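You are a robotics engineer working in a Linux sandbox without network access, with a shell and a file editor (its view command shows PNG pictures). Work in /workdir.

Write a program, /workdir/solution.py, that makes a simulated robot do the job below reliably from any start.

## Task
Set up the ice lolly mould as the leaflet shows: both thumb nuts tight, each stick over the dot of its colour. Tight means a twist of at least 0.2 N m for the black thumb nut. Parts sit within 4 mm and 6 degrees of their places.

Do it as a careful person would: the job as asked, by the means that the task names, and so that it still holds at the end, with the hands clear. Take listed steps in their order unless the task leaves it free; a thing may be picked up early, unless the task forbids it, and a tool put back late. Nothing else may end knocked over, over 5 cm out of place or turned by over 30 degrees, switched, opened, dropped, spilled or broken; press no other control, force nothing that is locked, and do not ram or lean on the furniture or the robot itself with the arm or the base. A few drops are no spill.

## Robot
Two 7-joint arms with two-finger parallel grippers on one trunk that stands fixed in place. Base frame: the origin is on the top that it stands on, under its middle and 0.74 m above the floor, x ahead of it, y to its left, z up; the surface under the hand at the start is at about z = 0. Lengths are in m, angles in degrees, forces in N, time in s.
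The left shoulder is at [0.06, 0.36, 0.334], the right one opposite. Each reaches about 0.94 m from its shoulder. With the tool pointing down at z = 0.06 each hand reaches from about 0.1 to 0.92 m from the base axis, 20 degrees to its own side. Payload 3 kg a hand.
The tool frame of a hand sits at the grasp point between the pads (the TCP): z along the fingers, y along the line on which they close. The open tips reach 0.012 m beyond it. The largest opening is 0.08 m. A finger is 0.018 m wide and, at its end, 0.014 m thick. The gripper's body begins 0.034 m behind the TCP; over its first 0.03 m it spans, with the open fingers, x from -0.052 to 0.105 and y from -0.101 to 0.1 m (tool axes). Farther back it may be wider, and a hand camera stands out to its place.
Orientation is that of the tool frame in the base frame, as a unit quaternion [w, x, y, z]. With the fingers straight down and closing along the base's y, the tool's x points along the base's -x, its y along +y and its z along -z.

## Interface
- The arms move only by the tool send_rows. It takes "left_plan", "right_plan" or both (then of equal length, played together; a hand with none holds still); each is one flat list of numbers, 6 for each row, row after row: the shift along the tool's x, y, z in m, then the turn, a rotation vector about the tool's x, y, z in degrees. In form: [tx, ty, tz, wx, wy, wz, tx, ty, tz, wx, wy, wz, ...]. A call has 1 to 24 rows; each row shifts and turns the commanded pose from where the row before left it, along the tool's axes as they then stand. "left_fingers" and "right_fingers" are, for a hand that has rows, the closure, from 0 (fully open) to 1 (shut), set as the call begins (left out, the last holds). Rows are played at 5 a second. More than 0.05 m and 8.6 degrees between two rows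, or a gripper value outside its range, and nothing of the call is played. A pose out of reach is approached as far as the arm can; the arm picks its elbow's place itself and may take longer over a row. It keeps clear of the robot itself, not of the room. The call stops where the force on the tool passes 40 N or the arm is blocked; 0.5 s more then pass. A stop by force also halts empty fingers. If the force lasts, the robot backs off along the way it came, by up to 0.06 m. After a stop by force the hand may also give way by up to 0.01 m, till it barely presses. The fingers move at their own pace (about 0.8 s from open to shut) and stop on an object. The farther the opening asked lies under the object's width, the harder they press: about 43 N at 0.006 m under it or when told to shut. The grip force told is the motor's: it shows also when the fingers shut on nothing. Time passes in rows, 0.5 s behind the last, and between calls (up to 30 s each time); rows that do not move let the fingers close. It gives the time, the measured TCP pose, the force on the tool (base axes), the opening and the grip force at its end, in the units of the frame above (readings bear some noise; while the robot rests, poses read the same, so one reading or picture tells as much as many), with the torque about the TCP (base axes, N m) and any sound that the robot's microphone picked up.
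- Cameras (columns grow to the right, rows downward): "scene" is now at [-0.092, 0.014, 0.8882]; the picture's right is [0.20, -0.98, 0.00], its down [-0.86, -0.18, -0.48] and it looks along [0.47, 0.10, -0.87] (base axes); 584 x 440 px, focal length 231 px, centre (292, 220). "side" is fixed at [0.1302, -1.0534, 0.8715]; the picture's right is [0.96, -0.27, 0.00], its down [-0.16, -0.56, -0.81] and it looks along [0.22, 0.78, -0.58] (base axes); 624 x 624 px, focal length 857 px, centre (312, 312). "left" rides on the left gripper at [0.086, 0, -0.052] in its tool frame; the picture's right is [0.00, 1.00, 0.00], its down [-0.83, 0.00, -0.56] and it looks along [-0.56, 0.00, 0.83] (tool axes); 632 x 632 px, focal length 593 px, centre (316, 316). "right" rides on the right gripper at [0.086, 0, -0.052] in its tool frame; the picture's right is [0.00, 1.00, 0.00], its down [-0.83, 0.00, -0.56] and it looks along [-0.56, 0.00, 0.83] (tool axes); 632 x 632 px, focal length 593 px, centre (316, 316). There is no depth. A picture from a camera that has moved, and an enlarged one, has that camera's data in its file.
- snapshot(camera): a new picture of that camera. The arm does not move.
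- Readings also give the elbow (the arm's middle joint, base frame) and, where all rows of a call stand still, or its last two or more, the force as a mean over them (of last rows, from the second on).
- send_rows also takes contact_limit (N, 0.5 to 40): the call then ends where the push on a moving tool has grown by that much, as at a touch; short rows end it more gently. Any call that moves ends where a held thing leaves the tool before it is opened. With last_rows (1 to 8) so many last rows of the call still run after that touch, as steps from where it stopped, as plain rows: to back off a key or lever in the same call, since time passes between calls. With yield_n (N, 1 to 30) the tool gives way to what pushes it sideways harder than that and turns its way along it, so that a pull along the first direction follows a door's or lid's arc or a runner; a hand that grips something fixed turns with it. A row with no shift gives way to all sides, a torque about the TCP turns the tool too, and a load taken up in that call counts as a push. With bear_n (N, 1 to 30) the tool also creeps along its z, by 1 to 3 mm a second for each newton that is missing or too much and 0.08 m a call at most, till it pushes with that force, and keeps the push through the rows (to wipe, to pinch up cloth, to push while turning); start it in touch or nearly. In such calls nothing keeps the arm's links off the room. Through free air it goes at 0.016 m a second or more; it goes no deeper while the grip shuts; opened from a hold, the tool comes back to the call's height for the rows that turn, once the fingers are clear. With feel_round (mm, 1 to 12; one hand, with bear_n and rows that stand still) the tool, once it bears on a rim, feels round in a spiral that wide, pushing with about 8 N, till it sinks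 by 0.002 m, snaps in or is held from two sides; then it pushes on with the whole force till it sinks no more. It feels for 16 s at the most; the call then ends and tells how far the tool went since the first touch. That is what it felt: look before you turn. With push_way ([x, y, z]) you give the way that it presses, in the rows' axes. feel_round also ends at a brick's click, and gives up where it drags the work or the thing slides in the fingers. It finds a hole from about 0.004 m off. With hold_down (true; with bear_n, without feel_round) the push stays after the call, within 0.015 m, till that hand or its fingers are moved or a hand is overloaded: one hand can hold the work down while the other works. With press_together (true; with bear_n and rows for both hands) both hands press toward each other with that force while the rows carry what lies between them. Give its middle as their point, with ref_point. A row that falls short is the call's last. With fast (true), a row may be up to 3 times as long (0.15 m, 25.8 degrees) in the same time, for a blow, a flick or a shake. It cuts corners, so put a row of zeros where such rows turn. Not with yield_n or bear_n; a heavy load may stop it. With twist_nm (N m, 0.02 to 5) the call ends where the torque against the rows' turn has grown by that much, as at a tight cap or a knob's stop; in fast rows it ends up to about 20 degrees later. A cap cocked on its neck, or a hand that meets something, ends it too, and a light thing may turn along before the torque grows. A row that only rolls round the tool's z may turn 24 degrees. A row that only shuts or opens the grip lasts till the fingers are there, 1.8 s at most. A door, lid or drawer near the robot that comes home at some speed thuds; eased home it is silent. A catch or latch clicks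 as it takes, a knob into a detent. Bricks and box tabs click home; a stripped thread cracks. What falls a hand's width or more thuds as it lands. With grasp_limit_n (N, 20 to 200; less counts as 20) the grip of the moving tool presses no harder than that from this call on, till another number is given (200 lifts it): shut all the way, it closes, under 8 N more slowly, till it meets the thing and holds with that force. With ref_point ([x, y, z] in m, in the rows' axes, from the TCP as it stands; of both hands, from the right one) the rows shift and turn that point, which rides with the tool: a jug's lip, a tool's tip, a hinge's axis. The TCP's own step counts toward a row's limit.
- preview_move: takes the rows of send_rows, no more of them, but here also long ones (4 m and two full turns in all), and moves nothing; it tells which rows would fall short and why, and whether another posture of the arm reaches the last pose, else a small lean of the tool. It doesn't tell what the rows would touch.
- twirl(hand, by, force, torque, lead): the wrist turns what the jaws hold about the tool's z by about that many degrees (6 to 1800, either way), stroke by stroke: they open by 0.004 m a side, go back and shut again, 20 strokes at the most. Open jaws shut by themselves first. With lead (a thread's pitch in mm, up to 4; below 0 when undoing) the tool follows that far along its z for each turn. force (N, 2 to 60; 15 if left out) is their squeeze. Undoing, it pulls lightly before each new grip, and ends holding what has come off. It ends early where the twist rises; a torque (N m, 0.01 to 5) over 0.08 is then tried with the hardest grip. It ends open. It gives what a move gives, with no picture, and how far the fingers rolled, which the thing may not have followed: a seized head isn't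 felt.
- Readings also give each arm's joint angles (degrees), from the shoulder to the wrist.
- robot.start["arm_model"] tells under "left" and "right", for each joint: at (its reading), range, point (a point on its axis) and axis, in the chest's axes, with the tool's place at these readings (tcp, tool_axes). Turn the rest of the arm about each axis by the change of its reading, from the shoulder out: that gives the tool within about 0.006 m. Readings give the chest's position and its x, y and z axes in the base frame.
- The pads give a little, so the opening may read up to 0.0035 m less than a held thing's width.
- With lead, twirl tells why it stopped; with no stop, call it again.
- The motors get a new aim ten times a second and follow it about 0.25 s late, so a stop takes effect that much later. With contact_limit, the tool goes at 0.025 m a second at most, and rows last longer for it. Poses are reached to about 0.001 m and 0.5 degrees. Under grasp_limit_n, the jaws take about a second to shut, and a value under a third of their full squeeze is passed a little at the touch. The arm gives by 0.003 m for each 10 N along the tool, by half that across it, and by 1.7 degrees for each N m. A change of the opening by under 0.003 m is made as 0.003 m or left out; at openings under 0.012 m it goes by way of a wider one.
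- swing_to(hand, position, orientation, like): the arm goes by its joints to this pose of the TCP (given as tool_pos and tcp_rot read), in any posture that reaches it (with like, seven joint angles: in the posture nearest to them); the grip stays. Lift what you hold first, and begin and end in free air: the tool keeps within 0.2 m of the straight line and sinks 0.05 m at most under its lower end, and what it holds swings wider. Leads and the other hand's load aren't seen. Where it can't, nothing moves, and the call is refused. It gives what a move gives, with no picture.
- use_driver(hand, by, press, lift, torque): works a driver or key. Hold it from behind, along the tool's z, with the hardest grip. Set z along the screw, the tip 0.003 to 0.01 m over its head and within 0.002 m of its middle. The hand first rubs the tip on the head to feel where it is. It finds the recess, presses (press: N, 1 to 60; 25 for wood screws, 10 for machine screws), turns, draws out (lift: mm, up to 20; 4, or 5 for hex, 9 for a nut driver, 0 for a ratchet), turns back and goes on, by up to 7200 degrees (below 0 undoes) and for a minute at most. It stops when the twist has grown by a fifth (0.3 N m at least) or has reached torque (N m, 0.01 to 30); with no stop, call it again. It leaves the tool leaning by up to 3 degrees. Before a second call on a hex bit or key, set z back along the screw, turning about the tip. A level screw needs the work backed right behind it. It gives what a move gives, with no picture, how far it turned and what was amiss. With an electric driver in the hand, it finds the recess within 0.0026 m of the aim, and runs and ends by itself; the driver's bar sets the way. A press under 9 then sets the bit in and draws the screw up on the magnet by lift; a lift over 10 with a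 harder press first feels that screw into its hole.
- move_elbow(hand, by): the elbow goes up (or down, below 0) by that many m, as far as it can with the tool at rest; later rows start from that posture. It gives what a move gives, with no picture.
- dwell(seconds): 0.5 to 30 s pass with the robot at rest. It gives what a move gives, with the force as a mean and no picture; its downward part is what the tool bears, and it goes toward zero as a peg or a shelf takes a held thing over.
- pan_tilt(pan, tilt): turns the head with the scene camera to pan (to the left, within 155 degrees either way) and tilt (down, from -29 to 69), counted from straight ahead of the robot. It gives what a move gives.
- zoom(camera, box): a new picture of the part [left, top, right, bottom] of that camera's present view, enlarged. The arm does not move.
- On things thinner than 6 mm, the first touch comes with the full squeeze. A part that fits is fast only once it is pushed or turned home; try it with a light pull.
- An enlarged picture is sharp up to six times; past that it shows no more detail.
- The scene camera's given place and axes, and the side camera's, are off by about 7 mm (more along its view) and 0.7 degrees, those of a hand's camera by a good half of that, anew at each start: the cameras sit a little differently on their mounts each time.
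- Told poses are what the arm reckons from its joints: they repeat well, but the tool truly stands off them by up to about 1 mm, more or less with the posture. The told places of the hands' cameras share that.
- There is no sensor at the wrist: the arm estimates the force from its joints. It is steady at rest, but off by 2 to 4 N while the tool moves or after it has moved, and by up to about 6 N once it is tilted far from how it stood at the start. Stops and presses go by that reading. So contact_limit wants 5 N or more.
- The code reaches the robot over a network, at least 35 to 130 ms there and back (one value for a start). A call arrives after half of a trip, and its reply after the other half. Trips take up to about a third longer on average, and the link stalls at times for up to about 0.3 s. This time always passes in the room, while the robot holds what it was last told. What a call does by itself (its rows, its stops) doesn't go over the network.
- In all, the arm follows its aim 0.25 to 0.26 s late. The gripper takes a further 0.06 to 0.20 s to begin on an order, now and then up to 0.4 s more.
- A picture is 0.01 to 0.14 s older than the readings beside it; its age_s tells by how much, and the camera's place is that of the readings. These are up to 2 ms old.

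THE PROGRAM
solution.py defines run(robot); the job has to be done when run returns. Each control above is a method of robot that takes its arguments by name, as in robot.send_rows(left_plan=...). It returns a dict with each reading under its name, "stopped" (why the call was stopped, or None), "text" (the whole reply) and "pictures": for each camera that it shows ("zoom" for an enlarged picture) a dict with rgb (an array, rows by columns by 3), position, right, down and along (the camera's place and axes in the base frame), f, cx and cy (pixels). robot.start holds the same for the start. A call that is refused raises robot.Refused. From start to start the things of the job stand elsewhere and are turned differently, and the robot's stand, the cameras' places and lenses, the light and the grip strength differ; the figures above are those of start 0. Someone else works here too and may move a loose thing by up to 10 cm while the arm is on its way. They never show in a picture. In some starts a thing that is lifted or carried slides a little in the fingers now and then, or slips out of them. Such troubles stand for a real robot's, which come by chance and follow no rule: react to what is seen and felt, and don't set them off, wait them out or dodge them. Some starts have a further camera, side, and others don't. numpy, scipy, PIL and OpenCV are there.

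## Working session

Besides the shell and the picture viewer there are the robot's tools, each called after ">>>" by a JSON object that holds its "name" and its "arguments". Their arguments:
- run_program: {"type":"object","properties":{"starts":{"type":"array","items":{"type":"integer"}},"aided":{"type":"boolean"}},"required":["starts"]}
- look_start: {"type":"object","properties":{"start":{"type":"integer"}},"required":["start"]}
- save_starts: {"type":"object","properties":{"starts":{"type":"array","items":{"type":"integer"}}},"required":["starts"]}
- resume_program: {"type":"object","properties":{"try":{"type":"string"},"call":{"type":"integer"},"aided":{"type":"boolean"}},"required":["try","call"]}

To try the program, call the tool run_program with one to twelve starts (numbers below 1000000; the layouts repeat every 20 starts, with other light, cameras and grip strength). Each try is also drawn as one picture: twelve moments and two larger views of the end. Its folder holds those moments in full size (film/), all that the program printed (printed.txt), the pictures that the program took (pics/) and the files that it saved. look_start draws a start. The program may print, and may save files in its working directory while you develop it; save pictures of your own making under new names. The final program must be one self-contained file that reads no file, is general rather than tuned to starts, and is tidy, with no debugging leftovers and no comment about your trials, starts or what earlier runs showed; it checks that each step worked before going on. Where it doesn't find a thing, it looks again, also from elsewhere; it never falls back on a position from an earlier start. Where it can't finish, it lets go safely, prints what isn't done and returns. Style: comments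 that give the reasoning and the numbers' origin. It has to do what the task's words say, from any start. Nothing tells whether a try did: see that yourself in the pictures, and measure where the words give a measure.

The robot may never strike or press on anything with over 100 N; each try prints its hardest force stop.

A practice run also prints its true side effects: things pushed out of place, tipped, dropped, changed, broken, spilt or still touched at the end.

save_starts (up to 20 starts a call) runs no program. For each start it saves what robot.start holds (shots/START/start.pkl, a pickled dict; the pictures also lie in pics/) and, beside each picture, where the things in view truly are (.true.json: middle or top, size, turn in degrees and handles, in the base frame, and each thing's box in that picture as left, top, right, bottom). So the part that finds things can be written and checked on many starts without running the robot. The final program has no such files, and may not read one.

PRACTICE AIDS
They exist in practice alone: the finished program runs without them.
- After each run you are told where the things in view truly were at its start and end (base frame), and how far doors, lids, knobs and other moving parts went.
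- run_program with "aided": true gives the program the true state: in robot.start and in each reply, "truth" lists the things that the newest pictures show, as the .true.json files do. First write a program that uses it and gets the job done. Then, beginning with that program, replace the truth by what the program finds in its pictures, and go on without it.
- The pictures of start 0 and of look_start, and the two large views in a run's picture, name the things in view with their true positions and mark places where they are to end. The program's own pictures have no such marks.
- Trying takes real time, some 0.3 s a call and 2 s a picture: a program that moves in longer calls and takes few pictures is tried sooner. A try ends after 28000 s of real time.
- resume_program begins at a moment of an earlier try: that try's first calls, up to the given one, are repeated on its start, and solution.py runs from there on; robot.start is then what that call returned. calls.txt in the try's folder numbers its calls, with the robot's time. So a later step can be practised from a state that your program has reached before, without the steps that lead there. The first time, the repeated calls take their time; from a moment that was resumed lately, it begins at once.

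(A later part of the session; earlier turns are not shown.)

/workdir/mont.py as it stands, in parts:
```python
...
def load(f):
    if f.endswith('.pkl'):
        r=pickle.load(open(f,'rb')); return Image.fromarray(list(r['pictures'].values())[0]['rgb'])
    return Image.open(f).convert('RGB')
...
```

>>> {"name": "run_program", "arguments": {"starts": [200,201,202,203,204,205,206,207,208,209,210,211], "aided": true}}

```text
start 200: the program ran to its end; ended at 1679 s after 1071 calls; force stops 0; side effects: none; picture: runs/036_start200/film.png
truly, at the start (base frame, m): lolly mould frame middle [0.291, 0.13, 0.056], turned -90.0 degrees; lolly mould cup middle [0.406, 0.235, 0.041], turned -138.0 degrees; lolly stick middle [0.317, -0.189, 0.055], turned -76.0 degrees; lolly mould cup middle [0.184, 0.13, 0.041], turned -27.0 degrees; lolly stick middle [0.38, -0.112, 0.055], turned -76.0 degrees; lolly mould cup middle [0.47, 0.14, 0.041], turned -50.0 degrees; lolly stick middle [0.331, -0.248, 0.055], turned -76.0 degrees; lolly mould cup middle [0.232, 0.587, 0.041], turned -52.0 degrees; lolly stick middle [0.394, -0.17, 0.055], turned -76.0 degrees; lolly mould cup middle [0.149, 0.223, 0.041], turned 168.0 degrees; lolly stick middle [0.409, -0.228, 0.055], turned -76.0 degrees; lolly mould cup middle [0.531, 0.546, 0.041], turned 179.0 degrees; lolly stick middle [0.302, -0.131, 0.055], turned -76.0 degrees; stick guide bar middle [0.327, -0.313, 0.034], turned 14.0 degrees; black thumb nut middle [0.203, -0.169, 0.028], turned -76.0 degrees; black thumb nut middle [0.223, -0.247, 0.028], turned -76.0 degrees
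truly, at the end (base frame, m): lolly mould frame middle [0.291, 0.13, 0.056], turned -90.0 degrees; lolly mould cup middle [0.292, 0.112, 0.05], turned -90.0 degrees; lolly stick middle [0.292, 0.113, 0.09], turned -91.0 degrees; lolly mould cup middle [0.292, 0.184, 0.05], turned -90.0 degrees; lolly stick middle [0.293, 0.185, 0.09], turned 90.0 degrees; lolly mould cup middle [0.292, 0.148, 0.05], turned -90.0 degrees; lolly stick middle [0.292, 0.077, 0.09], turned 90.0 degrees; lolly mould cup middle [0.292, 0.076, 0.05], turned 90.0 degrees; lolly stick middle [0.292, 0.221, 0.09], turned -90.0 degrees; lolly mould cup middle [0.292, 0.22, 0.05], turned 90.0 degrees; lolly stick middle [0.292, 0.149, 0.09], turned 90.0 degrees; lolly mould cup middle [0.292, 0.04, 0.05], turned 90.0 degrees; lolly stick middle [0.292, 0.04, 0.09], turned 90.0 degrees; stick guide bar middle [0.292, 0.131, 0.095], turned 90.0 degrees; black thumb nut middle [0.292, 0.256, 0.107], turned -101.0 degrees; black thumb nut middle [0.291, 0.004, 0.107], turned -11.0 degrees
undone: []

start 201: the program ran to its end; ended at 1778 s after 1132 calls; force stops 0; side effects: none; picture: runs/036_start201/film.png
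truly, at the start (base frame, m): lolly mould frame middle [0.281, -0.211, 0.056], turned -88.0 degrees; lolly mould cup middle [0.122, -0.101, 0.041], turned 158.0 degrees; lolly stick middle [0.34, -0.493, 0.055], turned -78.0 degrees; lolly mould cup middle [0.127, 0.231, 0.041], turned -61.0 degrees; lolly stick middle [0.407, -0.419, 0.055], turned -78.0 degrees; lolly mould cup middle [0.407, -0.252, 0.041], turned 86.0 degrees; lolly stick middle [0.352, -0.552, 0.055], turned -78.0 degrees; lolly mould cup middle [0.524, 0.299, 0.041], turned 100.0 degrees; lolly stick middle [0.419, -0.477, 0.055], turned -78.0 degrees; lolly mould cup middle [0.141, 0.056, 0.041], turned -129.0 degrees; lolly stick middle [0.431, -0.536, 0.055], turned -78.0 degrees; lolly mould cup middle [0.312, 0.335, 0.041], turned 28.0 degrees; lolly stick middle [0.328, -0.435, 0.055], turned -78.0 degrees; stick guide bar middle [0.345, -0.618, 0.034], turned 12.0 degrees; black thumb nut middle [0.228, -0.468, 0.028], turned -78.0 degrees; black thumb nut middle [0.244, -0.547, 0.028], turned -78.0 degrees
truly, at the end (base frame, m): lolly mould frame middle [0.279, -0.209, 0.056], turned -88.0 degrees; lolly mould cup middle [0.28, -0.226, 0.05], turned -88.0 degrees; lolly stick middle [0.281, -0.225, 0.09], turned -87.0 degrees; lolly mould cup middle [0.277, -0.154, 0.05], turned 91.0 degrees; lolly stick middle [0.278, -0.153, 0.09], turned -87.0 degrees; lolly mould cup middle [0.279, -0.19, 0.05], turned 92.0 degrees; lolly stick middle [0.282, -0.261, 0.09], turned -88.0 degrees; lolly mould cup middle [0.282, -0.299, 0.05], turned 92.0 degrees; lolly stick middle [0.278, -0.118, 0.09], turned -88.0 degrees; lolly mould cup middle [0.281, -0.263, 0.05], turned -88.0 degrees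; lolly stick middle [0.279, -0.19, 0.09], turned -87.0 degrees; lolly mould cup middle [0.276, -0.118, 0.05], turned -88.0 degrees; lolly stick middle [0.282, -0.298, 0.09], turned -88.0 degrees; stick guide bar middle [0.28, -0.208, 0.095], turned 92.0 degrees; black thumb nut middle [0.276, -0.083, 0.107], turned -83.0 degrees; black thumb nut middle [0.283, -0.335, 0.107], turned -8.0 degrees
Trouble: the right arm fell short: the pose is out of its reach.
Trouble: the left arm fell short: the pose is out of its reach.
undone: []

start 202: the program ran to its end; ended at 1804 s after 1169 calls; force stops 0; side effects: none; picture: runs/036_start202/film.png
truly, at the start (base frame, m): lolly mould frame middle [0.315, 0.151, 0.056], turned 5.0 degrees; lolly mould cup middle [0.475, 0.329, 0.041], turned 24.0 degrees; lolly stick middle [0.325, -0.098, 0.055], turned -105.0 degrees; lolly mould cup middle [0.285, 0.53, 0.045], turned -90.0 degrees; lolly stick middle [0.418, -0.06, 0.055], turned -105.0 degrees; lolly mould cup middle [0.286, 0.317, 0.041], turned -90.0 degrees; lolly stick middle [0.31, -0.156, 0.055], turned -105.0 degrees; lolly mould cup middle [0.339, 0.727, 0.041], turned -13.0 degrees; lolly stick middle [0.402, -0.118, 0.055], turned -105.0 degrees; lolly mould cup middle [0.485, 0.726, 0.041], turned 163.0 degrees; lolly stick middle [0.387, -0.176, 0.055], turned -105.0 degrees; lolly mould cup middle [0.513, 0.503, 0.041], turned 158.0 degrees; lolly stick middle [0.341, -0.04, 0.055], turned -105.0 degrees; stick guide bar middle [0.274, -0.211, 0.034], turned -15.0 degrees; black thumb nut middle [0.236, -0.025, 0.028], turned -105.0 degrees; black thumb nut middle [0.215, -0.102, 0.028], turned -105.0 degrees
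truly, at the end (base frame, m): lolly mould frame middle [0.314, 0.151, 0.056], turned 5.0 degrees; lolly mould cup middle [0.332, 0.152, 0.05], turned 5.0 degrees; lolly stick middle [0.224, 0.143, 0.09], turned 5.0 degrees; lolly mould cup middle [0.261, 0.146, 0.05], turned -175.0 degrees; lolly stick middle [0.404, 0.159, 0.09], turned -175.0 degrees; lolly mould cup middle [0.225, 0.143, 0.05], turned 5.0 degrees; lolly stick middle [0.368, 0.156, 0.09], turned -175.0 degrees; lolly mould cup middle [0.403, 0.159, 0.05], turned -175.0 degrees; lolly stick middle [0.332, 0.152, 0.09], turned 5.0 degrees; lolly mould cup middle [0.368, 0.155, 0.05], turned 6.0 degrees; lolly stick middle [0.296, 0.149, 0.09], turned 5.0 degrees; lolly mould cup middle [0.297, 0.149, 0.05], turned 5.0 degrees; lolly stick middle [0.26, 0.145, 0.09], turned 5.0 degrees; stick guide bar middle [0.314, 0.151, 0.095], turned -175.0 degrees; black thumb nut middle [0.189, 0.139, 0.107], turned -66.0 degrees; black thumb nut middle [0.44, 0.162, 0.107], turned -111.0 degrees
Trouble: the cup slipped out of the fingers.
undone: []

start 203: the program ran to its end; ended at 1758 s after 1081 calls; force stops 0; side effects: none; picture: runs/036_start203/film.png
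truly, at the start (base frame, m): lolly mould frame middle [0.22, 0.016, 0.056], turned 16.0 degrees; lolly mould cup middle [0.33, 0.531, 0.041], turned 74.0 degrees; lolly stick middle [0.335, -0.237, 0.055], turned -84.0 degrees; lolly mould cup middle [0.285, 0.33, 0.045], turned -90.0 degrees; lolly stick middle [0.408, -0.169, 0.055], turned -84.0 degrees; lolly mould cup middle [0.438, -0.046, 0.041], turned -154.0 degrees; lolly stick middle [0.341, -0.296, 0.055], turned -84.0 degrees; lolly mould cup middle [0.224, 0.158, 0.041], turned -101.0 degrees; lolly stick middle [0.415, -0.228, 0.055], turned -84.0 degrees; lolly mould cup middle [0.405, 0.33, 0.045], turned -90.0 degrees; lolly stick middle [0.421, -0.288, 0.055], turned -84.0 degrees; lolly mould cup middle [0.458, 0.023, 0.041], turned -110.0 degrees; lolly stick middle [0.329, -0.177, 0.055], turned -84.0 degrees; stick guide bar middle [0.328, -0.361, 0.034], turned 6.0 degrees; black thumb nut middle [0.226, -0.201, 0.028], turned -84.0 degrees; black thumb nut middle [0.234, -0.28, 0.028], turned -84.0 degrees
truly, at the end (base frame, m): lolly mould frame middle [0.22, 0.016, 0.056], turned 17.0 degrees; lolly mould cup middle [0.133, -0.009, 0.05], turned 17.0 degrees; lolly stick middle [0.134, -0.01, 0.09], turned -164.0 degrees; lolly mould cup middle [0.168, 0.001, 0.05], turned 17.0 degrees; lolly stick middle [0.169, 0.001, 0.09], turned 17.0 degrees; lolly mould cup middle [0.306, 0.042, 0.05], turned 17.0 degrees; lolly stick middle [0.271, 0.031, 0.09], turned -163.0 degrees; lolly mould cup middle [0.202, 0.011, 0.05], turned 17.0 degrees; lolly stick middle [0.238, 0.021, 0.09], turned 16.0 degrees; lolly mould cup middle [0.272, 0.032, 0.05], turned -163.0 degrees; lolly stick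 middle [0.203, 0.012, 0.09], turned 17.0 degrees; lolly mould cup middle [0.236, 0.022, 0.05], turned -163.0 degrees; lolly stick middle [0.306, 0.042, 0.09], turned -163.0 degrees; stick guide bar middle [0.22, 0.016, 0.095], turned -163.0 degrees; black thumb nut middle [0.099, -0.02, 0.107], turned -149.0 degrees; black thumb nut middle [0.34, 0.053, 0.107], turned -84.0 degrees
undone: []

start 204: the program ran to its end; ended at 2244 s after 1345 calls; force stops 0; side effects: none; picture: runs/036_start204/film.png
truly, at the start (base frame, m): lolly mould frame middle [0.254, -0.137, 0.056], turned -7.0 degrees; lolly mould cup middle [0.435, 0.319, 0.041], turned -103.0 degrees; lolly stick middle [0.348, -0.403, 0.055], turned -111.0 degrees; lolly mould cup middle [0.175, 0.055, 0.041], turned -91.0 degrees; lolly stick middle [0.444, -0.375, 0.055], turned -111.0 degrees; lolly mould cup middle [0.103, -0.014, 0.041], turned -86.0 degrees; lolly stick middle [0.327, -0.46, 0.055], turned -111.0 degrees; lolly mould cup middle [0.333, 0.35, 0.041], turned -166.0 degrees; lolly stick middle [0.423, -0.431, 0.055], turned -111.0 degrees; lolly mould cup middle [0.405, 0.13, 0.045], turned -90.0 degrees; lolly stick middle [0.402, -0.488, 0.055], turned -111.0 degrees; lolly mould cup middle [0.459, -0.13, 0.041], turned -97.0 degrees; lolly stick middle [0.369, -0.347, 0.055], turned -111.0 degrees; stick guide bar middle [0.286, -0.511, 0.034], turned -21.0 degrees; black thumb nut middle [0.266, -0.322, 0.028], turned -111.0 degrees; black thumb nut middle [0.238, -0.397, 0.028], turned -111.0 degrees
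truly, at the end (base frame, m): lolly mould frame middle [0.253, -0.134, 0.056], turned -9.0 degrees; lolly mould cup middle [0.165, -0.121, 0.05], turned 171.0 degrees; lolly stick middle [0.164, -0.121, 0.09], turned -9.0 degrees; lolly mould cup middle [0.306, -0.142, 0.05], turned 171.0 degrees; lolly stick middle [0.342, -0.149, 0.09], turned -9.0 degrees; lolly mould cup middle [0.2, -0.126, 0.05], turned 171.0 degrees; lolly stick middle [0.235, -0.132, 0.09], turned -9.0 degrees; lolly mould cup middle [0.342, -0.147, 0.05], turned -9.0 degrees; lolly stick middle [0.271, -0.137, 0.09], turned -9.0 degrees; lolly mould cup middle [0.235, -0.132, 0.05], turned -9.0 degrees; lolly stick middle [0.307, -0.143, 0.09], turned -9.0 degrees; lolly mould cup middle [0.271, -0.137, 0.05], turned 171.0 degrees; lolly stick middle [0.2, -0.125, 0.09], turned 170.0 degrees; stick guide bar middle [0.253, -0.134, 0.095], turned -9.0 degrees; black thumb nut middle [0.129, -0.115, 0.107], turned -110.0 degrees; black thumb nut middle [0.378, -0.153, 0.107], turned -143.0 degrees
Trouble: the cup slipped out of the fingers.
Trouble: the cup slipped out of the fingers.
Trouble: the cup slipped out of the fingers.
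Trouble: the pink stick slipped out of the fingers.
undone: []

start 205: the program ran to its end; ended at 1537 s after 920 calls; force stops 0; side effects: none; picture: runs/036_start205/film.png
truly, at the start (base frame, m): lolly mould frame middle [0.201, 0.149, 0.056], turned -172.0 degrees; lolly mould cup middle [0.263, 0.37, 0.041], turned 160.0 degrees; lolly stick middle [0.312, -0.087, 0.055], turned -89.0 degrees; lolly mould cup middle [0.307, 0.528, 0.045], turned -90.0 degrees; lolly stick middle [0.391, -0.025, 0.055], turned -89.0 degrees; lolly mould cup middle [0.466, 0.212, 0.041], turned -124.0 degrees; lolly stick middle [0.314, -0.147, 0.055], turned -89.0 degrees; lolly stick middle [0.392, -0.085, 0.055], turned -89.0 degrees; lolly mould cup middle [0.356, 0.332, 0.041], turned -120.0 degrees; lolly stick middle [0.394, -0.145, 0.055], turned -89.0 degrees; lolly mould cup middle [0.321, 0.687, 0.041], turned -168.0 degrees; lolly stick middle [0.311, -0.027, 0.055], turned -89.0 degrees; stick guide bar middle [0.295, -0.21, 0.034], turned 1.0 degrees; black thumb nut middle [0.207, -0.042, 0.028], turned -89.0 degrees; black thumb nut middle [0.208, -0.122, 0.028], turned -89.0 degrees; lolly leaflet middle [0.629, 0.225, 0.133], turned -90.0 degrees
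truly, at the end (base frame, m): lolly mould frame middle [0.2, 0.148, 0.056], turned -172.0 degrees; lolly mould cup middle [0.146, 0.141, 0.05], turned -172.0 degrees; lolly stick middle [0.289, 0.159, 0.09], turned 7.0 degrees; lolly mould cup middle [0.289, 0.159, 0.05], turned -173.0 degrees; lolly stick middle [0.11, 0.136, 0.09], turned 7.0 degrees; lolly mould cup middle [0.182, 0.145, 0.05], turned 8.0 degrees; lolly stick middle [0.146, 0.141, 0.09], turned -172.0 degrees; lolly mould cup middle [0.111, 0.136, 0.05], turned 7.0 degrees; lolly stick middle [0.182, 0.146, 0.09], turned 7.0 degrees; lolly mould cup middle [0.218, 0.151, 0.05], turned -172.0 degrees; lolly stick middle [0.218, 0.15, 0.09], turned 7.0 degrees; lolly mould cup middle [0.254, 0.155, 0.05], turned -173.0 degrees; lolly stick middle [0.253, 0.155, 0.09], turned 7.0 degrees; stick guide bar middle [0.2, 0.148, 0.095], turned 7.0 degrees; black thumb nut middle [0.075, 0.131, 0.107], turned -37.0 degrees; black thumb nut middle [0.325, 0.164, 0.107], turned -20.0 degrees
undone: []

start 206: the program ran to its end; ended at 1827 s after 1280 calls; force stops 0; side effects: none; picture: runs/036_start206/film.png
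truly, at the start (base frame, m): lolly mould frame middle [0.35, 0.23, 0.056], turned -90.0 degrees; lolly mould cup middle [0.528, 0.547, 0.041], turned -78.0 degrees; lolly stick middle [0.331, -0.063, 0.055], turned -100.0 degrees; lolly mould cup middle [0.399, 0.74, 0.041], turned -69.0 degrees; lolly stick middle [0.42, -0.017, 0.055], turned -100.0 degrees; lolly mould cup middle [0.18, 0.453, 0.041], turned 145.0 degrees; lolly stick middle [0.321, -0.122, 0.055], turned -100.0 degrees; lolly mould cup middle [0.153, 0.69, 0.041], turned -56.0 degrees; lolly stick middle [0.41, -0.076, 0.055], turned -100.0 degrees; lolly mould cup middle [0.222, 0.2, 0.041], turned 46.0 degrees; lolly stick middle [0.4, -0.135, 0.055], turned -100.0 degrees; lolly mould cup middle [0.477, 0.202, 0.041], turned -22.0 degrees; lolly stick middle [0.341, -0.004, 0.055], turned -100.0 degrees; stick guide bar middle [0.291, -0.18, 0.034], turned -10.0 degrees; black thumb nut middle [0.236, 0.002, 0.028], turned -100.0 degrees; black thumb nut middle [0.222, -0.077, 0.028], turned -100.0 degrees
truly, at the end (base frame, m): lolly mould frame middle [0.349, 0.23, 0.056], turned -90.0 degrees; lolly mould cup middle [0.349, 0.212, 0.05], turned 90.0 degrees; lolly stick middle [0.349, 0.211, 0.09], turned -90.0 degrees; lolly mould cup middle [0.349, 0.14, 0.05], turned 89.0 degrees; lolly stick middle [0.349, 0.139, 0.09], turned 89.0 degrees; lolly mould cup middle [0.35, 0.319, 0.05], turned -90.0 degrees; lolly stick middle [0.349, 0.247, 0.09], turned -90.0 degrees; lolly mould cup middle [0.349, 0.176, 0.05], turned 90.0 degrees; lolly stick middle [0.35, 0.319, 0.09], turned -90.0 degrees; lolly mould cup middle [0.349, 0.283, 0.05], turned 90.0 degrees; lolly stick middle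 [0.348, 0.175, 0.09], turned -89.0 degrees; lolly mould cup middle [0.349, 0.247, 0.05], turned -91.0 degrees; lolly stick middle [0.35, 0.283, 0.09], turned -89.0 degrees; stick guide bar middle [0.35, 0.229, 0.095], turned 89.0 degrees; black thumb nut middle [0.348, 0.104, 0.107], turned -105.0 degrees; black thumb nut middle [0.35, 0.356, 0.107], turned 123.0 degrees
Trouble: the thumb nut slipped out of the fingers.
Trouble: the thumb nut is not where it was.
Trouble: the yellow stick does not go in.
Trouble: the yellow stick does not go in.
undone: []

start 207: the program ran to its end; ended at 1638 s after 1089 calls; force stops 0; side effects: none; picture: runs/036_start207/film.png
truly, at the start (base frame, m): lolly mould frame middle [0.297, 0.0, 0.056], turned -93.0 degrees; lolly mould cup middle [0.15, 0.147, 0.041], turned -176.0 degrees; lolly stick middle [0.37, -0.268, 0.055], turned -89.0 degrees; lolly mould cup middle [0.16, 0.046, 0.041], turned -25.0 degrees; lolly stick middle [0.449, -0.207, 0.055], turned -89.0 degrees; lolly mould cup middle [0.472, 0.003, 0.041], turned -3.0 degrees; lolly stick middle [0.371, -0.328, 0.055], turned -89.0 degrees; lolly mould cup middle [0.468, 0.522, 0.041], turned 36.0 degrees; lolly stick middle [0.45, -0.267, 0.055], turned -89.0 degrees; lolly mould cup middle [0.509, 0.289, 0.041], turned -169.0 degrees; lolly stick middle [0.451, -0.327, 0.055], turned -89.0 degrees; lolly mould cup middle [0.441, -0.072, 0.041], turned 7.0 degrees; lolly stick middle [0.369, -0.208, 0.055], turned -89.0 degrees; stick guide bar middle [0.352, -0.391, 0.034], turned 1.0 degrees; black thumb nut middle [0.265, -0.222, 0.028], turned -89.0 degrees; black thumb nut middle [0.266, -0.302, 0.028], turned -89.0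 degrees
truly, at the end (base frame, m): lolly mould frame middle [0.296, 0.0, 0.056], turned -94.0 degrees; lolly mould cup middle [0.301, 0.09, 0.05], turned -94.0 degrees; lolly stick middle [0.296, -0.019, 0.09], turned -94.0 degrees; lolly mould cup middle [0.292, -0.054, 0.05], turned -94.0 degrees; lolly stick middle [0.291, -0.09, 0.09], turned 88.0 degrees; lolly mould cup middle [0.298, 0.017, 0.05], turned -93.0 degrees; lolly stick middle [0.293, -0.055, 0.09], turned 86.0 degrees; lolly mould cup middle [0.29, -0.09, 0.05], turned -93.0 degrees; lolly stick middle [0.302, 0.089, 0.09], turned -93.0 degrees; lolly mould cup middle [0.295, -0.018, 0.05], turned 87.0 degrees; lolly stick middle [0.298, 0.018, 0.09], turned 87.0 degrees; lolly mould cup middle [0.3, 0.054, 0.05], turned -93.0 degrees; lolly stick middle [0.3, 0.053, 0.09], turned 86.0 degrees; stick guide bar middle [0.296, 0.0, 0.095], turned 86.0 degrees; black thumb nut middle [0.304, 0.126, 0.107], turned 99.0 degrees; black thumb nut middle [0.288, -0.126, 0.107], turned 36.0 degrees
undone: []

start 208: the program ran to its end; ended at 1700 s after 1078 calls; force stops 0; side effects: none; picture: runs/036_start208/film.png
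truly, at the start (base frame, m): lolly mould frame middle [0.31, 0.203, 0.056], turned -91.0 degrees; lolly mould cup middle [0.285, 0.61, 0.045], turned -90.0 degrees; lolly stick middle [0.33, -0.092, 0.055], turned -93.0 degrees; lolly mould cup middle [0.353, 0.7, 0.041], turned -101.0 degrees; lolly stick middle [0.413, -0.036, 0.055], turned -93.0 degrees; lolly mould cup middle [0.436, 0.238, 0.041], turned 19.0 degrees; lolly stick middle [0.327, -0.152, 0.055], turned -93.0 degrees; lolly mould cup middle [0.439, 0.311, 0.041], turned 40.0 degrees; lolly stick middle [0.41, -0.096, 0.055], turned -93.0 degrees; lolly mould cup middle [0.405, 0.53, 0.045], turned -90.0 degrees; lolly stick middle [0.407, -0.156, 0.055], turned -93.0 degrees; lolly mould cup middle [0.405, 0.45, 0.045], turned -90.0 degrees; lolly stick middle [0.333, -0.032, 0.055], turned -93.0 degrees; stick guide bar middle [0.304, -0.213, 0.034], turned -3.0 degrees; black thumb nut middle [0.228, -0.039, 0.028], turned -93.0 degrees; black thumb nut middle [0.224, -0.119, 0.028], turned -93.0 degrees
truly, at the end (base frame, m): lolly mould frame middle [0.309, 0.203, 0.056], turned -91.0 degrees; lolly mould cup middle [0.309, 0.185, 0.05], turned 89.0 degrees; lolly stick middle [0.308, 0.185, 0.09], turned -91.0 degrees; lolly mould cup middle [0.308, 0.112, 0.05], turned -91.0 degrees; lolly stick middle [0.311, 0.257, 0.09], turned 89.0 degrees; lolly mould cup middle [0.31, 0.257, 0.05], turned 88.0 degrees; lolly stick middle [0.308, 0.149, 0.09], turned -91.0 degrees; lolly mould cup middle [0.311, 0.292, 0.05], turned 89.0 degrees; lolly stick middle [0.311, 0.292, 0.09], turned -91.0 degrees; lolly mould cup middle [0.308, 0.149, 0.05], turned 89.0 degrees; lolly stick middle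 [0.309, 0.22, 0.09], turned -91.0 degrees; lolly mould cup middle [0.31, 0.221, 0.05], turned 89.0 degrees; lolly stick middle [0.307, 0.113, 0.09], turned -91.0 degrees; stick guide bar middle [0.309, 0.203, 0.095], turned 89.0 degrees; black thumb nut middle [0.311, 0.329, 0.107], turned 57.0 degrees; black thumb nut middle [0.307, 0.077, 0.107], turned -147.0 degrees
Trouble: the cup slipped out of the fingers.
undone: []

start 209: the program ran to its end; ended at 1592 s after 1037 calls; force stops 0; side effects: none; picture: runs/036_start209/film.png
truly, at the start (base frame, m): lolly mould frame middle [0.268, -0.126, 0.056], turned -179.0 degrees; lolly mould cup middle [0.168, 0.021, 0.041], turned -75.0 degrees; lolly stick middle [0.346, -0.405, 0.055], turned -106.0 degrees; lolly mould cup middle [0.398, -0.001, 0.041], turned 162.0 degrees; lolly stick middle [0.44, -0.37, 0.055], turned -106.0 degrees; lolly mould cup middle [0.182, 0.206, 0.041], turned 3.0 degrees; lolly stick middle [0.329, -0.462, 0.055], turned -106.0 degrees; lolly mould cup middle [0.537, 0.409, 0.041], turned -3.0 degrees; lolly stick middle [0.423, -0.427, 0.055], turned -106.0 degrees; lolly mould cup middle [0.272, 0.02, 0.041], turned 89.0 degrees; lolly stick middle [0.406, -0.485, 0.055], turned -106.0 degrees; lolly mould cup middle [0.469, -0.05, 0.041], turned -5.0 degrees; lolly stick middle [0.363, -0.347, 0.055], turned -106.0 degrees; stick guide bar middle [0.293, -0.517, 0.034], turned -16.0 degrees; black thumb nut middle [0.259, -0.33, 0.028], turned -106.0 degrees; black thumb nut middle [0.236, -0.407, 0.028], turned -106.0 degrees
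truly, at the end (base frame, m): lolly mould frame middle [0.265, -0.123, 0.056], turned 179.0 degrees; lolly mould cup middle [0.175, -0.121, 0.05], turned -1.0 degrees; lolly stick middle [0.247, -0.122, 0.09], turned -1.0 degrees; lolly mould cup middle [0.318, -0.123, 0.05], turned 179.0 degrees; lolly stick middle [0.319, -0.124, 0.09], turned -1.0 degrees; lolly mould cup middle [0.355, -0.124, 0.05], turned -1.0 degrees; lolly stick middle [0.211, -0.121, 0.09], turned -1.0 degrees; lolly mould cup middle [0.211, -0.122, 0.05], turned -1.0 degrees; lolly stick middle [0.355, -0.124, 0.09], turned -2.0 degrees; lolly mould cup middle [0.246, -0.122, 0.05], turned -1.0 degrees; lolly stick middle [0.283, -0.123, 0.09], turned -1.0 degrees; lolly mould cup middle [0.283, -0.123, 0.05], turned -1.0 degrees; lolly stick middle [0.175, -0.12, 0.09], turned 179.0 degrees; stick guide bar middle [0.265, -0.122, 0.095], turned -1.0 degrees; black thumb nut middle [0.139, -0.121, 0.107], turned -138.0 degrees; black thumb nut middle [0.391, -0.125, 0.107], turned 165.0 degrees
undone: []

start 210: the program ran to its end; ended at 1877 s after 1126 calls; force stops 0; side effects: none; picture: runs/036_start210/film.png
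truly, at the start (base frame, m): lolly mould frame middle [0.234, 0.119, 0.056], turned -132.0 degrees; lolly mould cup middle [0.322, 0.605, 0.041], turned 92.0 degrees; lolly stick middle [0.384, -0.144, 0.055], turned -90.0 degrees; lolly mould cup middle [0.285, 0.43, 0.045], turned -90.0 degrees; lolly stick middle [0.463, -0.083, 0.055], turned -90.0 degrees; lolly mould cup middle [0.44, 0.271, 0.041], turned -22.0 degrees; lolly stick middle [0.384, -0.204, 0.055], turned -90.0 degrees; lolly mould cup middle [0.418, 0.633, 0.041], turned 0.0 degrees; lolly stick middle [0.464, -0.143, 0.055], turned -90.0 degrees; lolly mould cup middle [0.431, 0.152, 0.041], turned 67.0 degrees; lolly stick middle [0.464, -0.203, 0.055], turned -90.0 degrees; lolly mould cup middle [0.447, 0.016, 0.041], turned 69.0 degrees; lolly stick middle [0.383, -0.084, 0.055], turned -90.0 degrees; stick guide bar middle [0.364, -0.267, 0.034], turned 0.0 degrees; black thumb nut middle [0.278, -0.097, 0.028], turned -90.0 degrees; black thumb nut middle [0.279, -0.177, 0.028], turned -90.0 degrees
truly, at the end (base frame, m): lolly mould frame middle [0.234, 0.119, 0.056], turned -132.0 degrees; lolly mould cup middle [0.197, 0.078, 0.05], turned -132.0 degrees; lolly stick middle [0.222, 0.105, 0.09], turned 48.0 degrees; lolly mould cup middle [0.221, 0.105, 0.05], turned 48.0 degrees; lolly stick middle [0.173, 0.052, 0.09], turned -132.0 degrees; lolly mould cup middle [0.27, 0.159, 0.05], turned -132.0 degrees; lolly stick middle [0.246, 0.132, 0.09], turned 48.0 degrees; lolly mould cup middle [0.173, 0.052, 0.05], turned -131.0 degrees; lolly stick middle [0.295, 0.184, 0.09], turned 48.0 degrees; lolly mould cup middle [0.246, 0.132, 0.05], turned 48.0 degrees; lolly stick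 middle [0.198, 0.079, 0.09], turned 48.0 degrees; lolly mould cup middle [0.295, 0.185, 0.05], turned -132.0 degrees; lolly stick middle [0.271, 0.158, 0.09], turned 48.0 degrees; stick guide bar middle [0.234, 0.119, 0.095], turned -132.0 degrees; black thumb nut middle [0.318, 0.212, 0.107], turned -148.0 degrees; black thumb nut middle [0.149, 0.025, 0.107], turned 57.0 degrees
Trouble: the cup slipped out of the fingers.
Trouble: the cup slipped out of the fingers.
Trouble: the thumb nut is not where it was.
undone: []

start 211: the program ran to its end; ended at 2654 s after 1727 calls; force stops 0; side effects: none; picture: runs/036_start211/film.png
truly, at the start (base frame, m): lolly mould frame middle [0.262, -0.105, 0.056], turned -149.0 degrees; lolly mould cup middle [0.094, 0.103, 0.041], turned 73.0 degrees; lolly stick middle [0.345, -0.382, 0.055], turned -85.0 degrees; lolly mould cup middle [0.146, 0.222, 0.041], turned -40.0 degrees; lolly stick middle [0.419, -0.315, 0.055], turned -85.0 degrees; lolly mould cup middle [0.377, 0.065, 0.041], turned 177.0 degrees; lolly stick middle [0.35, -0.441, 0.055], turned -85.0 degrees; lolly mould cup middle [0.548, 0.319, 0.041], turned 20.0 degrees; lolly stick middle [0.425, -0.375, 0.055], turned -85.0 degrees; lolly mould cup middle [0.237, 0.44, 0.041], turned -58.0 degrees; lolly stick middle [0.43, -0.435, 0.055], turned -85.0 degrees; lolly mould cup middle [0.382, 0.423, 0.041], turned 158.0 degrees; lolly stick middle [0.34, -0.322, 0.055], turned -85.0 degrees; stick guide bar middle [0.335, -0.506, 0.034], turned 5.0 degrees; black thumb nut middle [0.236, -0.344, 0.028], turned -85.0 degrees; black thumb nut middle [0.243, -0.423, 0.028], turned -85.0 degrees
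truly, at the end (base frame, m): lolly mould frame middle [0.256, -0.099, 0.056], turned -148.0 degrees; lolly mould cup middle [0.301, -0.071, 0.05], turned 32.0 degrees; lolly stick middle [0.241, -0.11, 0.09], turned -149.0 degrees; lolly mould cup middle [0.271, -0.089, 0.05], turned 32.0 degrees; lolly stick middle [0.302, -0.071, 0.09], turned 31.0 degrees; lolly mould cup middle [0.331, -0.052, 0.05], turned 32.0 degrees; lolly stick middle [0.209, -0.127, 0.09], turned 31.0 degrees; lolly mould cup middle [0.24, -0.109, 0.05], turned -148.0 degrees; lolly stick middle [0.332, -0.053, 0.09], turned 31.0 degrees; lolly mould cup middle [0.209, -0.128, 0.05], turned 32.0 degrees; lolly stick middle [0.271, -0.09, 0.09], turned 31.0 degrees; lolly mould cup middle [0.179, -0.147, 0.05], turned 33.0 degrees; lolly stick middle [0.179, -0.146, 0.09], turned 31.0 degrees; stick guide bar middle [0.256, -0.099, 0.095], turned 31.0 degrees; black thumb nut middle [0.149, -0.166, 0.107], turned -105.0 degrees; black thumb nut middle [0.363, -0.033, 0.107], turned 17.0 degrees
Trouble: the right arm fell short: the pose is out of its reach.
Trouble: the cup slipped out of the fingers.
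Trouble: the fingers met something on the way to the cup.
Trouble: the fingers met something on the way to the cup.
Trouble: the thumb nut has slid in the fingers.
Trouble: the pink stick slipped out of the fingers.
undone: []
```

```bash
cd /workdir && cp final.py solution.py && cat > t30.py <<'EOF'
import json,glob,numpy as np
wrap=lambda a:(a+180)%360-180
for d in sorted(glob.glob('runs/036_start*')):
    for r in json.load(open(d+'/tq.json')):
        s=r.get('steps')
        if not s: print(d[-3:],r); continue
        z=lambda x:np.mean(x['tq'],0)[2]
        z0=z(s[0]); rel=lambda x:wrap(x['nut']-x['frame']) if x['nut'] is not None and x['frame'] is not None else np.nan
        print(d[-3:],r['arm'][0],'sd%.2f'%np.std(np.array(s[0]['tq'])[:,2]),' '.join('%.2f/%.0f'%(z(x)-z0,wrap(rel(s[0])-rel(x))) for x in s[1:]))
EOF
python3 t30.py
```

```text
200 r sd0.00 -0.07/-1 -0.03/-1 0.12/-1 0.12/-1 0.13/0 0.14/0 0.19/1 0.05/2 -0.00/3 0.01/4 0.25/5 0.15/6 0.16/7 -0.15/7
200 r sd0.01 0.04/0 0.14/0 0.04/0 0.05/1 0.08/2 0.19/3 0.15/3 0.31/5 0.21/5 0.18/6 0.21/7 0.19/8 0.23/9 -0.07/9
201 l sd0.00 -0.16/0 -0.06/-1 0.16/-1 0.16/-1 0.25/0 0.25/1 0.19/1 0.18/2 0.26/3 0.27/3 0.27/4 0.21/4 0.16/5 -0.03/5
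201 l sd0.01 -0.14/-1 -0.06/-1 0.15/-1 0.12/-1 0.25/0 0.28/0 0.34/1 0.35/2 0.34/3 0.27/3 0.32/4 0.36/4 0.43/5 0.08/5
202 r sd0.01 0.15/0 0.18/1 0.17/1 0.15/2 0.16/3 0.17/4 0.17/5 0.19/5 0.15/6 0.20/6 0.19/7 0.17/8 0.18/8 0.04/8
202 r sd0.00 -0.17/-1 0.09/0 0.07/0 0.13/0 0.23/1 0.22/1 0.23/2 0.22/3 0.27/3 0.23/4 0.21/4 0.23/5 0.23/5 0.02/5
203 l sd0.01 0.15/1 0.20/1 0.22/2 0.19/3 0.16/3 0.16/4 0.05/4 0.07/4 0.01/5 -0.07/5 -0.07/5 -0.00/5 -0.03/6 -0.21/6
203 r sd0.01 -0.09/0 0.03/0 0.09/0 0.13/0 0.16/1 0.13/1 0.19/2 0.17/3 0.18/4 0.17/4 0.18/5 0.21/5 0.23/6 0.03/6
204 l sd0.01 -0.12/0 -0.02/0 0.13/0 0.14/0 0.19/0 0.23/1 0.20/2 0.26/2 0.21/3 0.24/4 0.25/4 0.26/5 0.26/5 0.08/5
204 l sd0.01 0.08/0 0.17/0 0.17/1 0.19/1 0.14/2 0.17/3 0.15/3 0.20/4 0.15/5 0.17/5 0.17/6 0.16/6 0.16/7 -0.02/7
205 {'seat': 0, 'err': 'no way'}
205 r sd0.00 -0.13/0 -0.10/-1 -0.04/-1 0.09/-1 0.11/-1 0.15/0 0.17/0 0.18/1 0.18/2 0.19/2 0.18/3 0.18/4 0.17/4 -0.02/4
206 r sd0.01 -0.22/0 -0.14/0 -0.00/0 0.15/0 0.17/1 0.17/2 0.20/2 0.24/4 0.25/4 0.15/5 0.20/6 0.18/7 0.22/8 -0.00/8
206 r sd0.01 -0.17/-1 0.01/-2 0.02/-2 0.05/-1 0.15/-1 0.16/0 0.13/1 0.36/2 0.37/2 0.33/3 0.31/4 0.19/5 0.24/6 0.08/6
207 l sd0.01 -0.23/-2 -0.10/-2 0.06/-2 0.07/-2 0.13/-1 0.11/0 0.07/0 0.14/1 0.13/2 0.19/3 0.14/4 0.19/5 0.18/6 0.14/6
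207 r sd0.01 -0.21/-1 -0.14/-2 -0.01/-2 0.06/-2 0.12/-1 0.18/-1 0.13/0 0.12/1 0.05/2 0.16/3 0.18/4 0.19/5 0.17/6 -0.07/6
208 r sd0.00 0.15/0 0.25/1 0.25/3 0.28/4 0.19/6 0.21/7 0.19/8 0.22/9 0.11/10 0.26/11 0.27/12 0.25/13 0.36/14 0.02/14
208 r sd0.00 0.19/0 0.23/1 0.25/2 0.24/3 0.16/4 0.16/4 0.29/6 0.26/6 0.17/8 0.16/8 0.19/9 0.31/10 0.28/11 0.04/11
209 l sd0.01 -0.09/0 0.06/0 0.09/1 0.17/2 0.12/3 0.02/3 0.16/4 0.10/5 0.12/6 0.11/7 0.06/8 0.26/9 0.30/10 -0.06/10
209 l sd0.01 -0.15/0 -0.03/-1 0.06/0 0.09/0 0.09/1 0.14/2 0.14/3 0.14/3 0.19/4 0.09/5 0.02/6 0.27/7 0.11/8 0.09/8
210 r sd0.01 0.10/0 0.13/0 0.19/1 0.19/1 0.23/2 0.21/3 0.24/3 0.30/4 0.18/4 0.15/5 0.24/6 0.20/6 0.16/6 0.02/6
210 r sd0.01 -0.10/0 -0.01/0 0.07/0 0.14/1 0.20/1 0.18/2 0.17/3 0.16/3 0.12/4 0.10/5 0.04/5 0.07/6 0.04/6 -0.16/6
211 l sd0.01 -0.07/-1 -0.06/-1 0.09/0 0.09/0 0.09/1 0.19/1 0.14/3 0.13/3 0.12/4 0.02/5 0.12/6 0.07/7 0.04/8 -0.16/8
211 l sd0.01 0.06/0 0.16/0 0.18/1 0.19/1 0.18/2 0.17/3 0.18/4 0.21/5 0.14/6 0.18/7 0.16/8 0.21/9 0.24/10 -0.05/10
```

```bash
cd /workdir && python3 - <<'EOF'
import json,glob,numpy as np
for d,i in (('208',0),('202',0),('201',1),('211',1)):
    r=json.load(open(f'runs/036_start{d}/tq.json'))[i]
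    print(d,r['arm'])
    for x in r['steps']:
        print('  ',x['tag'],np.array(x['tq'])[:6,2],'xy',np.mean(x['tq'],0)[:2].round(2),'F',x['F'],'gap',x['gap'],'head %.1f'%x['head'],x['nut'],x['frame'],x['z'])
EOF
```

```text
208 right
   open [0.02 0.02 0.01 0.02 0.01 0.01] xy [-0.07  0.03] F [-0.5, -0.1, 0.3] gap 0.0421 head -45.8 71.0 -91.0 0.107
   shut [ 0.12 -0.02  0.19  0.28  0.26  0.17] xy [-0.04  0.01] F [-1.8, -1.2, -0.1] gap 0.0248 head -45.5 71.0 -91.0 0.107
   1 [0.4  0.39 0.09 0.14 0.15 0.42] xy [0.01 0.01] F [-1.3, -2.3, 1.6] gap 0.0245 head -46.2 70.0 -91.0 0.107
   2 [0.39 0.16 0.3  0.11 0.3  0.33] xy [-0.05 -0.19] F [-1.4, -1.1, 0.0] gap 0.0245 head -47.2 68.0 -91.0 0.107
   3 [0.51 0.23 0.2  0.11 0.29 0.44] xy [-0.13  0.08] F [-0.4, -1.6, 1.5] gap 0.0245 head -48.3 67.0 -91.0 0.107
   4 [0.25 0.17 0.06 0.22 0.37 0.14] xy [-0.19  0.22] F [0.9, 0.2, 0.2] gap 0.0245 head -49.3 65.0 -91.0 0.107
   5 [0.51 0.36 0.14 0.09 0.03 0.22] xy [-0.12 -0.05] F [-0.5, 0.5, 0.3] gap 0.0245 head -50.3 64.0 -91.0 0.107
   6 [0.23 0.13 0.02 0.18 0.26 0.43] xy [-0.12  0.06] F [-0.8, -2.1, 2.3] gap 0.0245 head -51.3 63.0 -91.0 0.107
   7 [ 0.55  0.06  0.1  -0.04  0.28  0.43] xy [-0.14  0.15] F [-1.0, -1.5, 0.9] gap 0.0245 head -52.2 62.0 -91.0 0.107
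   8 [ 0.13  0.48 -0.02 -0.05  0.22  0.01] xy [-0.15 -0.02] F [0.9, 1.0, 0.4] gap 0.0245 head -53.4 61.0 -91.0 0.107
   9 [ 0.54  0.18  0.38 -0.06  0.16  0.43] xy [-0.1  -0.04] F [-1.0, -1.6, 1.2] gap 0.0245 head -54.3 60.0 -91.0 0.107
   10 [0.26 0.42 0.37 0.38 0.23 0.06] xy [-0.08  0.07] F [0.8, 0.1, 0.1] gap 0.0245 head -55.3 59.0 -91.0 0.107
   11 [0.58 0.15 0.05 0.48 0.34 0.  ] xy [-0.07  0.16] F [0.6, 1.0, 0.1] gap 0.0245 head -56.1 58.0 -91.0 0.107
   12 [0.46 0.29 0.23 0.32 0.49 0.44] xy [-0.01 -0.15] F [-0.5, -1.5, 1.4] gap 0.0245 head -57.2 57.0 -91.0 0.107
   free [0.04 0.03 0.03 0.04 0.03 0.03] xy [-0.08  0.07] F [0.2, -0.5, 0.7] gap 0.0425 head -57.6 57.0 -91.0 0.107
202 right
   open [-0.05 -0.03 -0.04 -0.04 -0.04 -0.04] xy [-0.09  0.14] F [1.3, 1.2, -1.3] gap 0.0417 head 8.3 -58.0 5.0 0.107
   shut [0.08 0.1  0.13 0.12 0.11 0.12] xy [-0.01  0.07] F [0.2, -0.2, 0.9] gap 0.0246 head 8.5 -58.0 5.0 0.107
   1 [0.21 0.14 0.11 0.12 0.13 0.15] xy [-0.25  0.13] F [0.3, 0.3, 1.1] gap 0.0246 head 7.6 -59.0 5.0 0.107
   2 [0.2  0.13 0.13 0.13 0.1  0.13] xy [-0.    0.06] F [-0.1, -1.0, 1.0] gap 0.0246 head 6.8 -59.0 5.0 0.107
   3 [0.21 0.16 0.11 0.04 0.06 0.11] xy [-0.13  0.15] F [1.6, 2.3, -0.2] gap 0.0246 head 5.4 -60.0 5.0 0.107
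   4 [0.15 0.11 0.13 0.11 0.11 0.1 ] xy [-0.01  0.09] F [0.8, 0.6, 0.1] gap 0.0246 head 4.6 -61.0 5.0 0.107
   5 [0.25 0.1  0.13 0.15 0.06 0.09] xy [-0.11  0.14] F [1.3, 2.3, 0.1] gap 0.0246 head 3.7 -62.0 5.0 0.107
   6 [0.15 0.14 0.14 0.1  0.11 0.14] xy [0.03 0.18] F [1.6, -0.1, 1.7] gap 0.0246 head 2.5 -63.0 5.0 0.107
   7 [0.19 0.2  0.09 0.18 0.16 0.11] xy [-0.07  0.3 ] F [3.1, 1.9, 0.3] gap 0.0246 head 1.6 -63.0 5.0 0.107
   8 [0.18 0.1  0.1  0.17 0.06 0.07] xy [-0.23  0.26] F [2.5, 3.1, 0.9] gap 0.025 head 0.3 -64.0 5.0 0.107
   9 [0.25 0.08 0.16 0.18 0.11 0.2 ] xy [-0.23  0.23] F [1.7, 0.4, 3.0] gap 0.025 head -0.5 -64.0 5.0 0.107
   10 [0.29 0.16 0.1  0.15 0.05 0.15] xy [-0.18  0.18] F [2.0, 2.5, 0.9] gap 0.025 head -1.4 -65.0 5.0 0.107
   11 [0.27 0.11 0.16 0.06 0.13 0.05] xy [-0.16  0.23] F [2.5, 2.4, 0.6] gap 0.025 head -2.3 -66.0 5.0 0.107
   12 [0.15 0.23 0.1  0.07 0.09 0.22] xy [-0.02  0.16] F [0.5, -1.4, 3.9] gap 0.025 head -3.4 -66.0 5.0 0.107
   free [ 0.01  0.    0.   -0.01  0.    0.  ] xy [-0.    0.18] F [1.5, 0.2, 0.6] gap 0.0421 head -3.7 -66.0 5.0 0.107
201 left
   open [0.05 0.03 0.02 0.04 0.04 0.03] xy [0.25 0.08] F [-0.5, -0.7, 0.9] gap 0.0426 head 112.8 -3.0 -88.0 0.107
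   shut [-0.12 -0.18 -0.08 -0.09 -0.06 -0.11] xy [0.17 0.13] F [-0.6, -0.7, 1.2] gap 0.0248 head 112.6 -2.0 -88.0 0.107
   1 [-0.13  0.04  0.04 -0.12  0.08 -0.09] xy [0.24 0.18] F [0.4, -2.1, -0.6] gap 0.0248 head 111.5 -2.0 -88.0 0.107
   2 [0.32 0.22 0.16 0.24 0.13 0.04] xy [0.16 0.34] F [0.6, -0.7, -0.1] gap 0.0248 head 110.8 -2.0 -88.0 0.107
   3 [0.17 0.23 0.08 0.28 0.14 0.03] xy [0.22 0.05] F [-0.3, -0.4, -0.5] gap 0.0248 head 110.0 -2.0 -88.0 0.107
   4 [0.39 0.22 0.2  0.35 0.26 0.28] xy [0.21 0.11] F [-0.5, -0.4, -1.1] gap 0.0248 head 108.9 -3.0 -88.0 0.107
   5 [0.48 0.3  0.33 0.18 0.22 0.38] xy [0.34 0.24] F [0.5, -2.7, 0.3] gap 0.0248 head 107.8 -3.0 -88.0 0.107
   6 [0.38 0.38 0.5  0.31 0.27 0.41] xy [0.31 0.22] F [0.5, -3.5, 0.5] gap 0.0248 head 107.2 -4.0 -88.0 0.107
   7 [0.42 0.37 0.32 0.39 0.47 0.32] xy [0.44 0.16] F [0.6, -3.2, 0.4] gap 0.0248 head 106.0 -5.0 -88.0 0.107
   8 [0.36 0.38 0.39 0.3  0.42 0.4 ] xy [0.36 0.18] F [0.9, -3.3, 0.9] gap 0.0248 head 105.1 -6.0 -88.0 0.107
   9 [0.43 0.35 0.27 0.3  0.21 0.23] xy [0.34 0.16] F [-0.2, -1.4, 0.8] gap 0.0248 head 104.2 -6.0 -88.0 0.107
   10 [0.4  0.44 0.35 0.36 0.29 0.27] xy [0.17 0.1 ] F [-0.6, 0.0, 0.1] gap 0.0248 head 103.1 -7.0 -88.0 0.107
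   11 [0.4  0.4  0.43 0.42 0.35 0.35] xy [0.32 0.19] F [0.1, -1.1, -0.2] gap 0.0248 head 102.2 -7.0 -88.0 0.107
   12 [0.54 0.43 0.48 0.45 0.41 0.49] xy [0.29 0.19] F [0.5, -2.2, 0.2] gap 0.0248 head 101.0 -8.0 -88.0 0.107
   free [0.12 0.11 0.12 0.11 0.12 0.11] xy [0.23 0.13] F [0.3, -2.3, 0.4] gap 0.0419 head 100.7 -8.0 -88.0 0.107
211 left
   open [-0.04 -0.04 -0.03 -0.05 -0.03 -0.05] xy [0.1  0.32] F [2.8, -0.8, -0.7] gap 0.0417 head 49.8 27.0 -148.0 0.107
   shut [ 0.08 -0.05  0.03  0.02  0.11 -0.04] xy [0.07 0.36] F [1.1, 1.0, 1.2] gap 0.0244 head 49.7 27.0 -148.0 0.107
   1 [0.23 0.17 0.06 0.07 0.05 0.15] xy [-0.    0.12] F [4.4, -3.4, -0.5] gap 0.0244 head 49.0 27.0 -148.0 0.107
   2 [0.29 0.11 0.09 0.17 0.07 0.11] xy [0.12 0.29] F [3.3, -1.6, -0.2] gap 0.0244 head 48.2 26.0 -148.0 0.107
   3 [0.21 0.25 0.12 0.12 0.1  0.09] xy [-0.01  0.26] F [2.0, -1.2, -0.5] gap 0.0244 head 47.5 26.0 -148.0 0.107
   4 [0.17 0.14 0.2  0.11 0.13 0.1 ] xy [0.19 0.15] F [0.6, 0.5, 0.1] gap 0.0244 head 46.2 25.0 -148.0 0.107
   5 [0.18 0.11 0.13 0.09 0.12 0.15] xy [0.04 0.19] F [3.4, -3.5, -0.5] gap 0.0244 head 45.5 24.0 -148.0 0.107
   6 [0.18 0.18 0.06 0.13 0.13 0.18] xy [-0.03  0.16] F [0.2, 3.0, -0.1] gap 0.0244 head 44.2 23.0 -148.0 0.107
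   7 [0.28 0.15 0.19 0.08 0.15 0.19] xy [0.08 0.22] F [1.6, 1.4, 1.0] gap 0.0244 head 43.4 22.0 -148.0 0.107
   8 [0.15 0.18 0.12 0.08 0.07 0.  ] xy [0.05 0.17] F [4.1, -2.0, -0.1] gap 0.0244 head 42.2 21.0 -148.0 0.107
   9 [0.26 0.08 0.06 0.14 0.2  0.1 ] xy [0.02 0.24] F [-2.0, 1.0, -0.8] gap 0.0244 head 41.3 20.0 -148.0 0.107
   10 [0.18 0.15 0.09 0.15 0.13 0.06] xy [0.08 0.25] F [4.2, -3.5, -1.2] gap 0.0244 head 40.3 19.0 -148.0 0.107
   11 [0.17 0.22 0.11 0.22 0.21 0.08] xy [-0.12  0.2 ] F [1.4, 1.2, -1.1] gap 0.0244 head 39.3 18.0 -148.0 0.107
   12 [0.29 0.17 0.19 0.1  0.21 0.24] xy [0.   0.21] F [0.3, 2.7, -0.8] gap 0.0244 head 38.5 17.0 -148.0 0.107
   free [-0.09 -0.09 -0.08 -0.08 -0.07 -0.09] xy [0.18 0.12] F [1.0, -1.6, -1.2] gap 0.0415 head 38.1 17.0 -148.0 0.107
```

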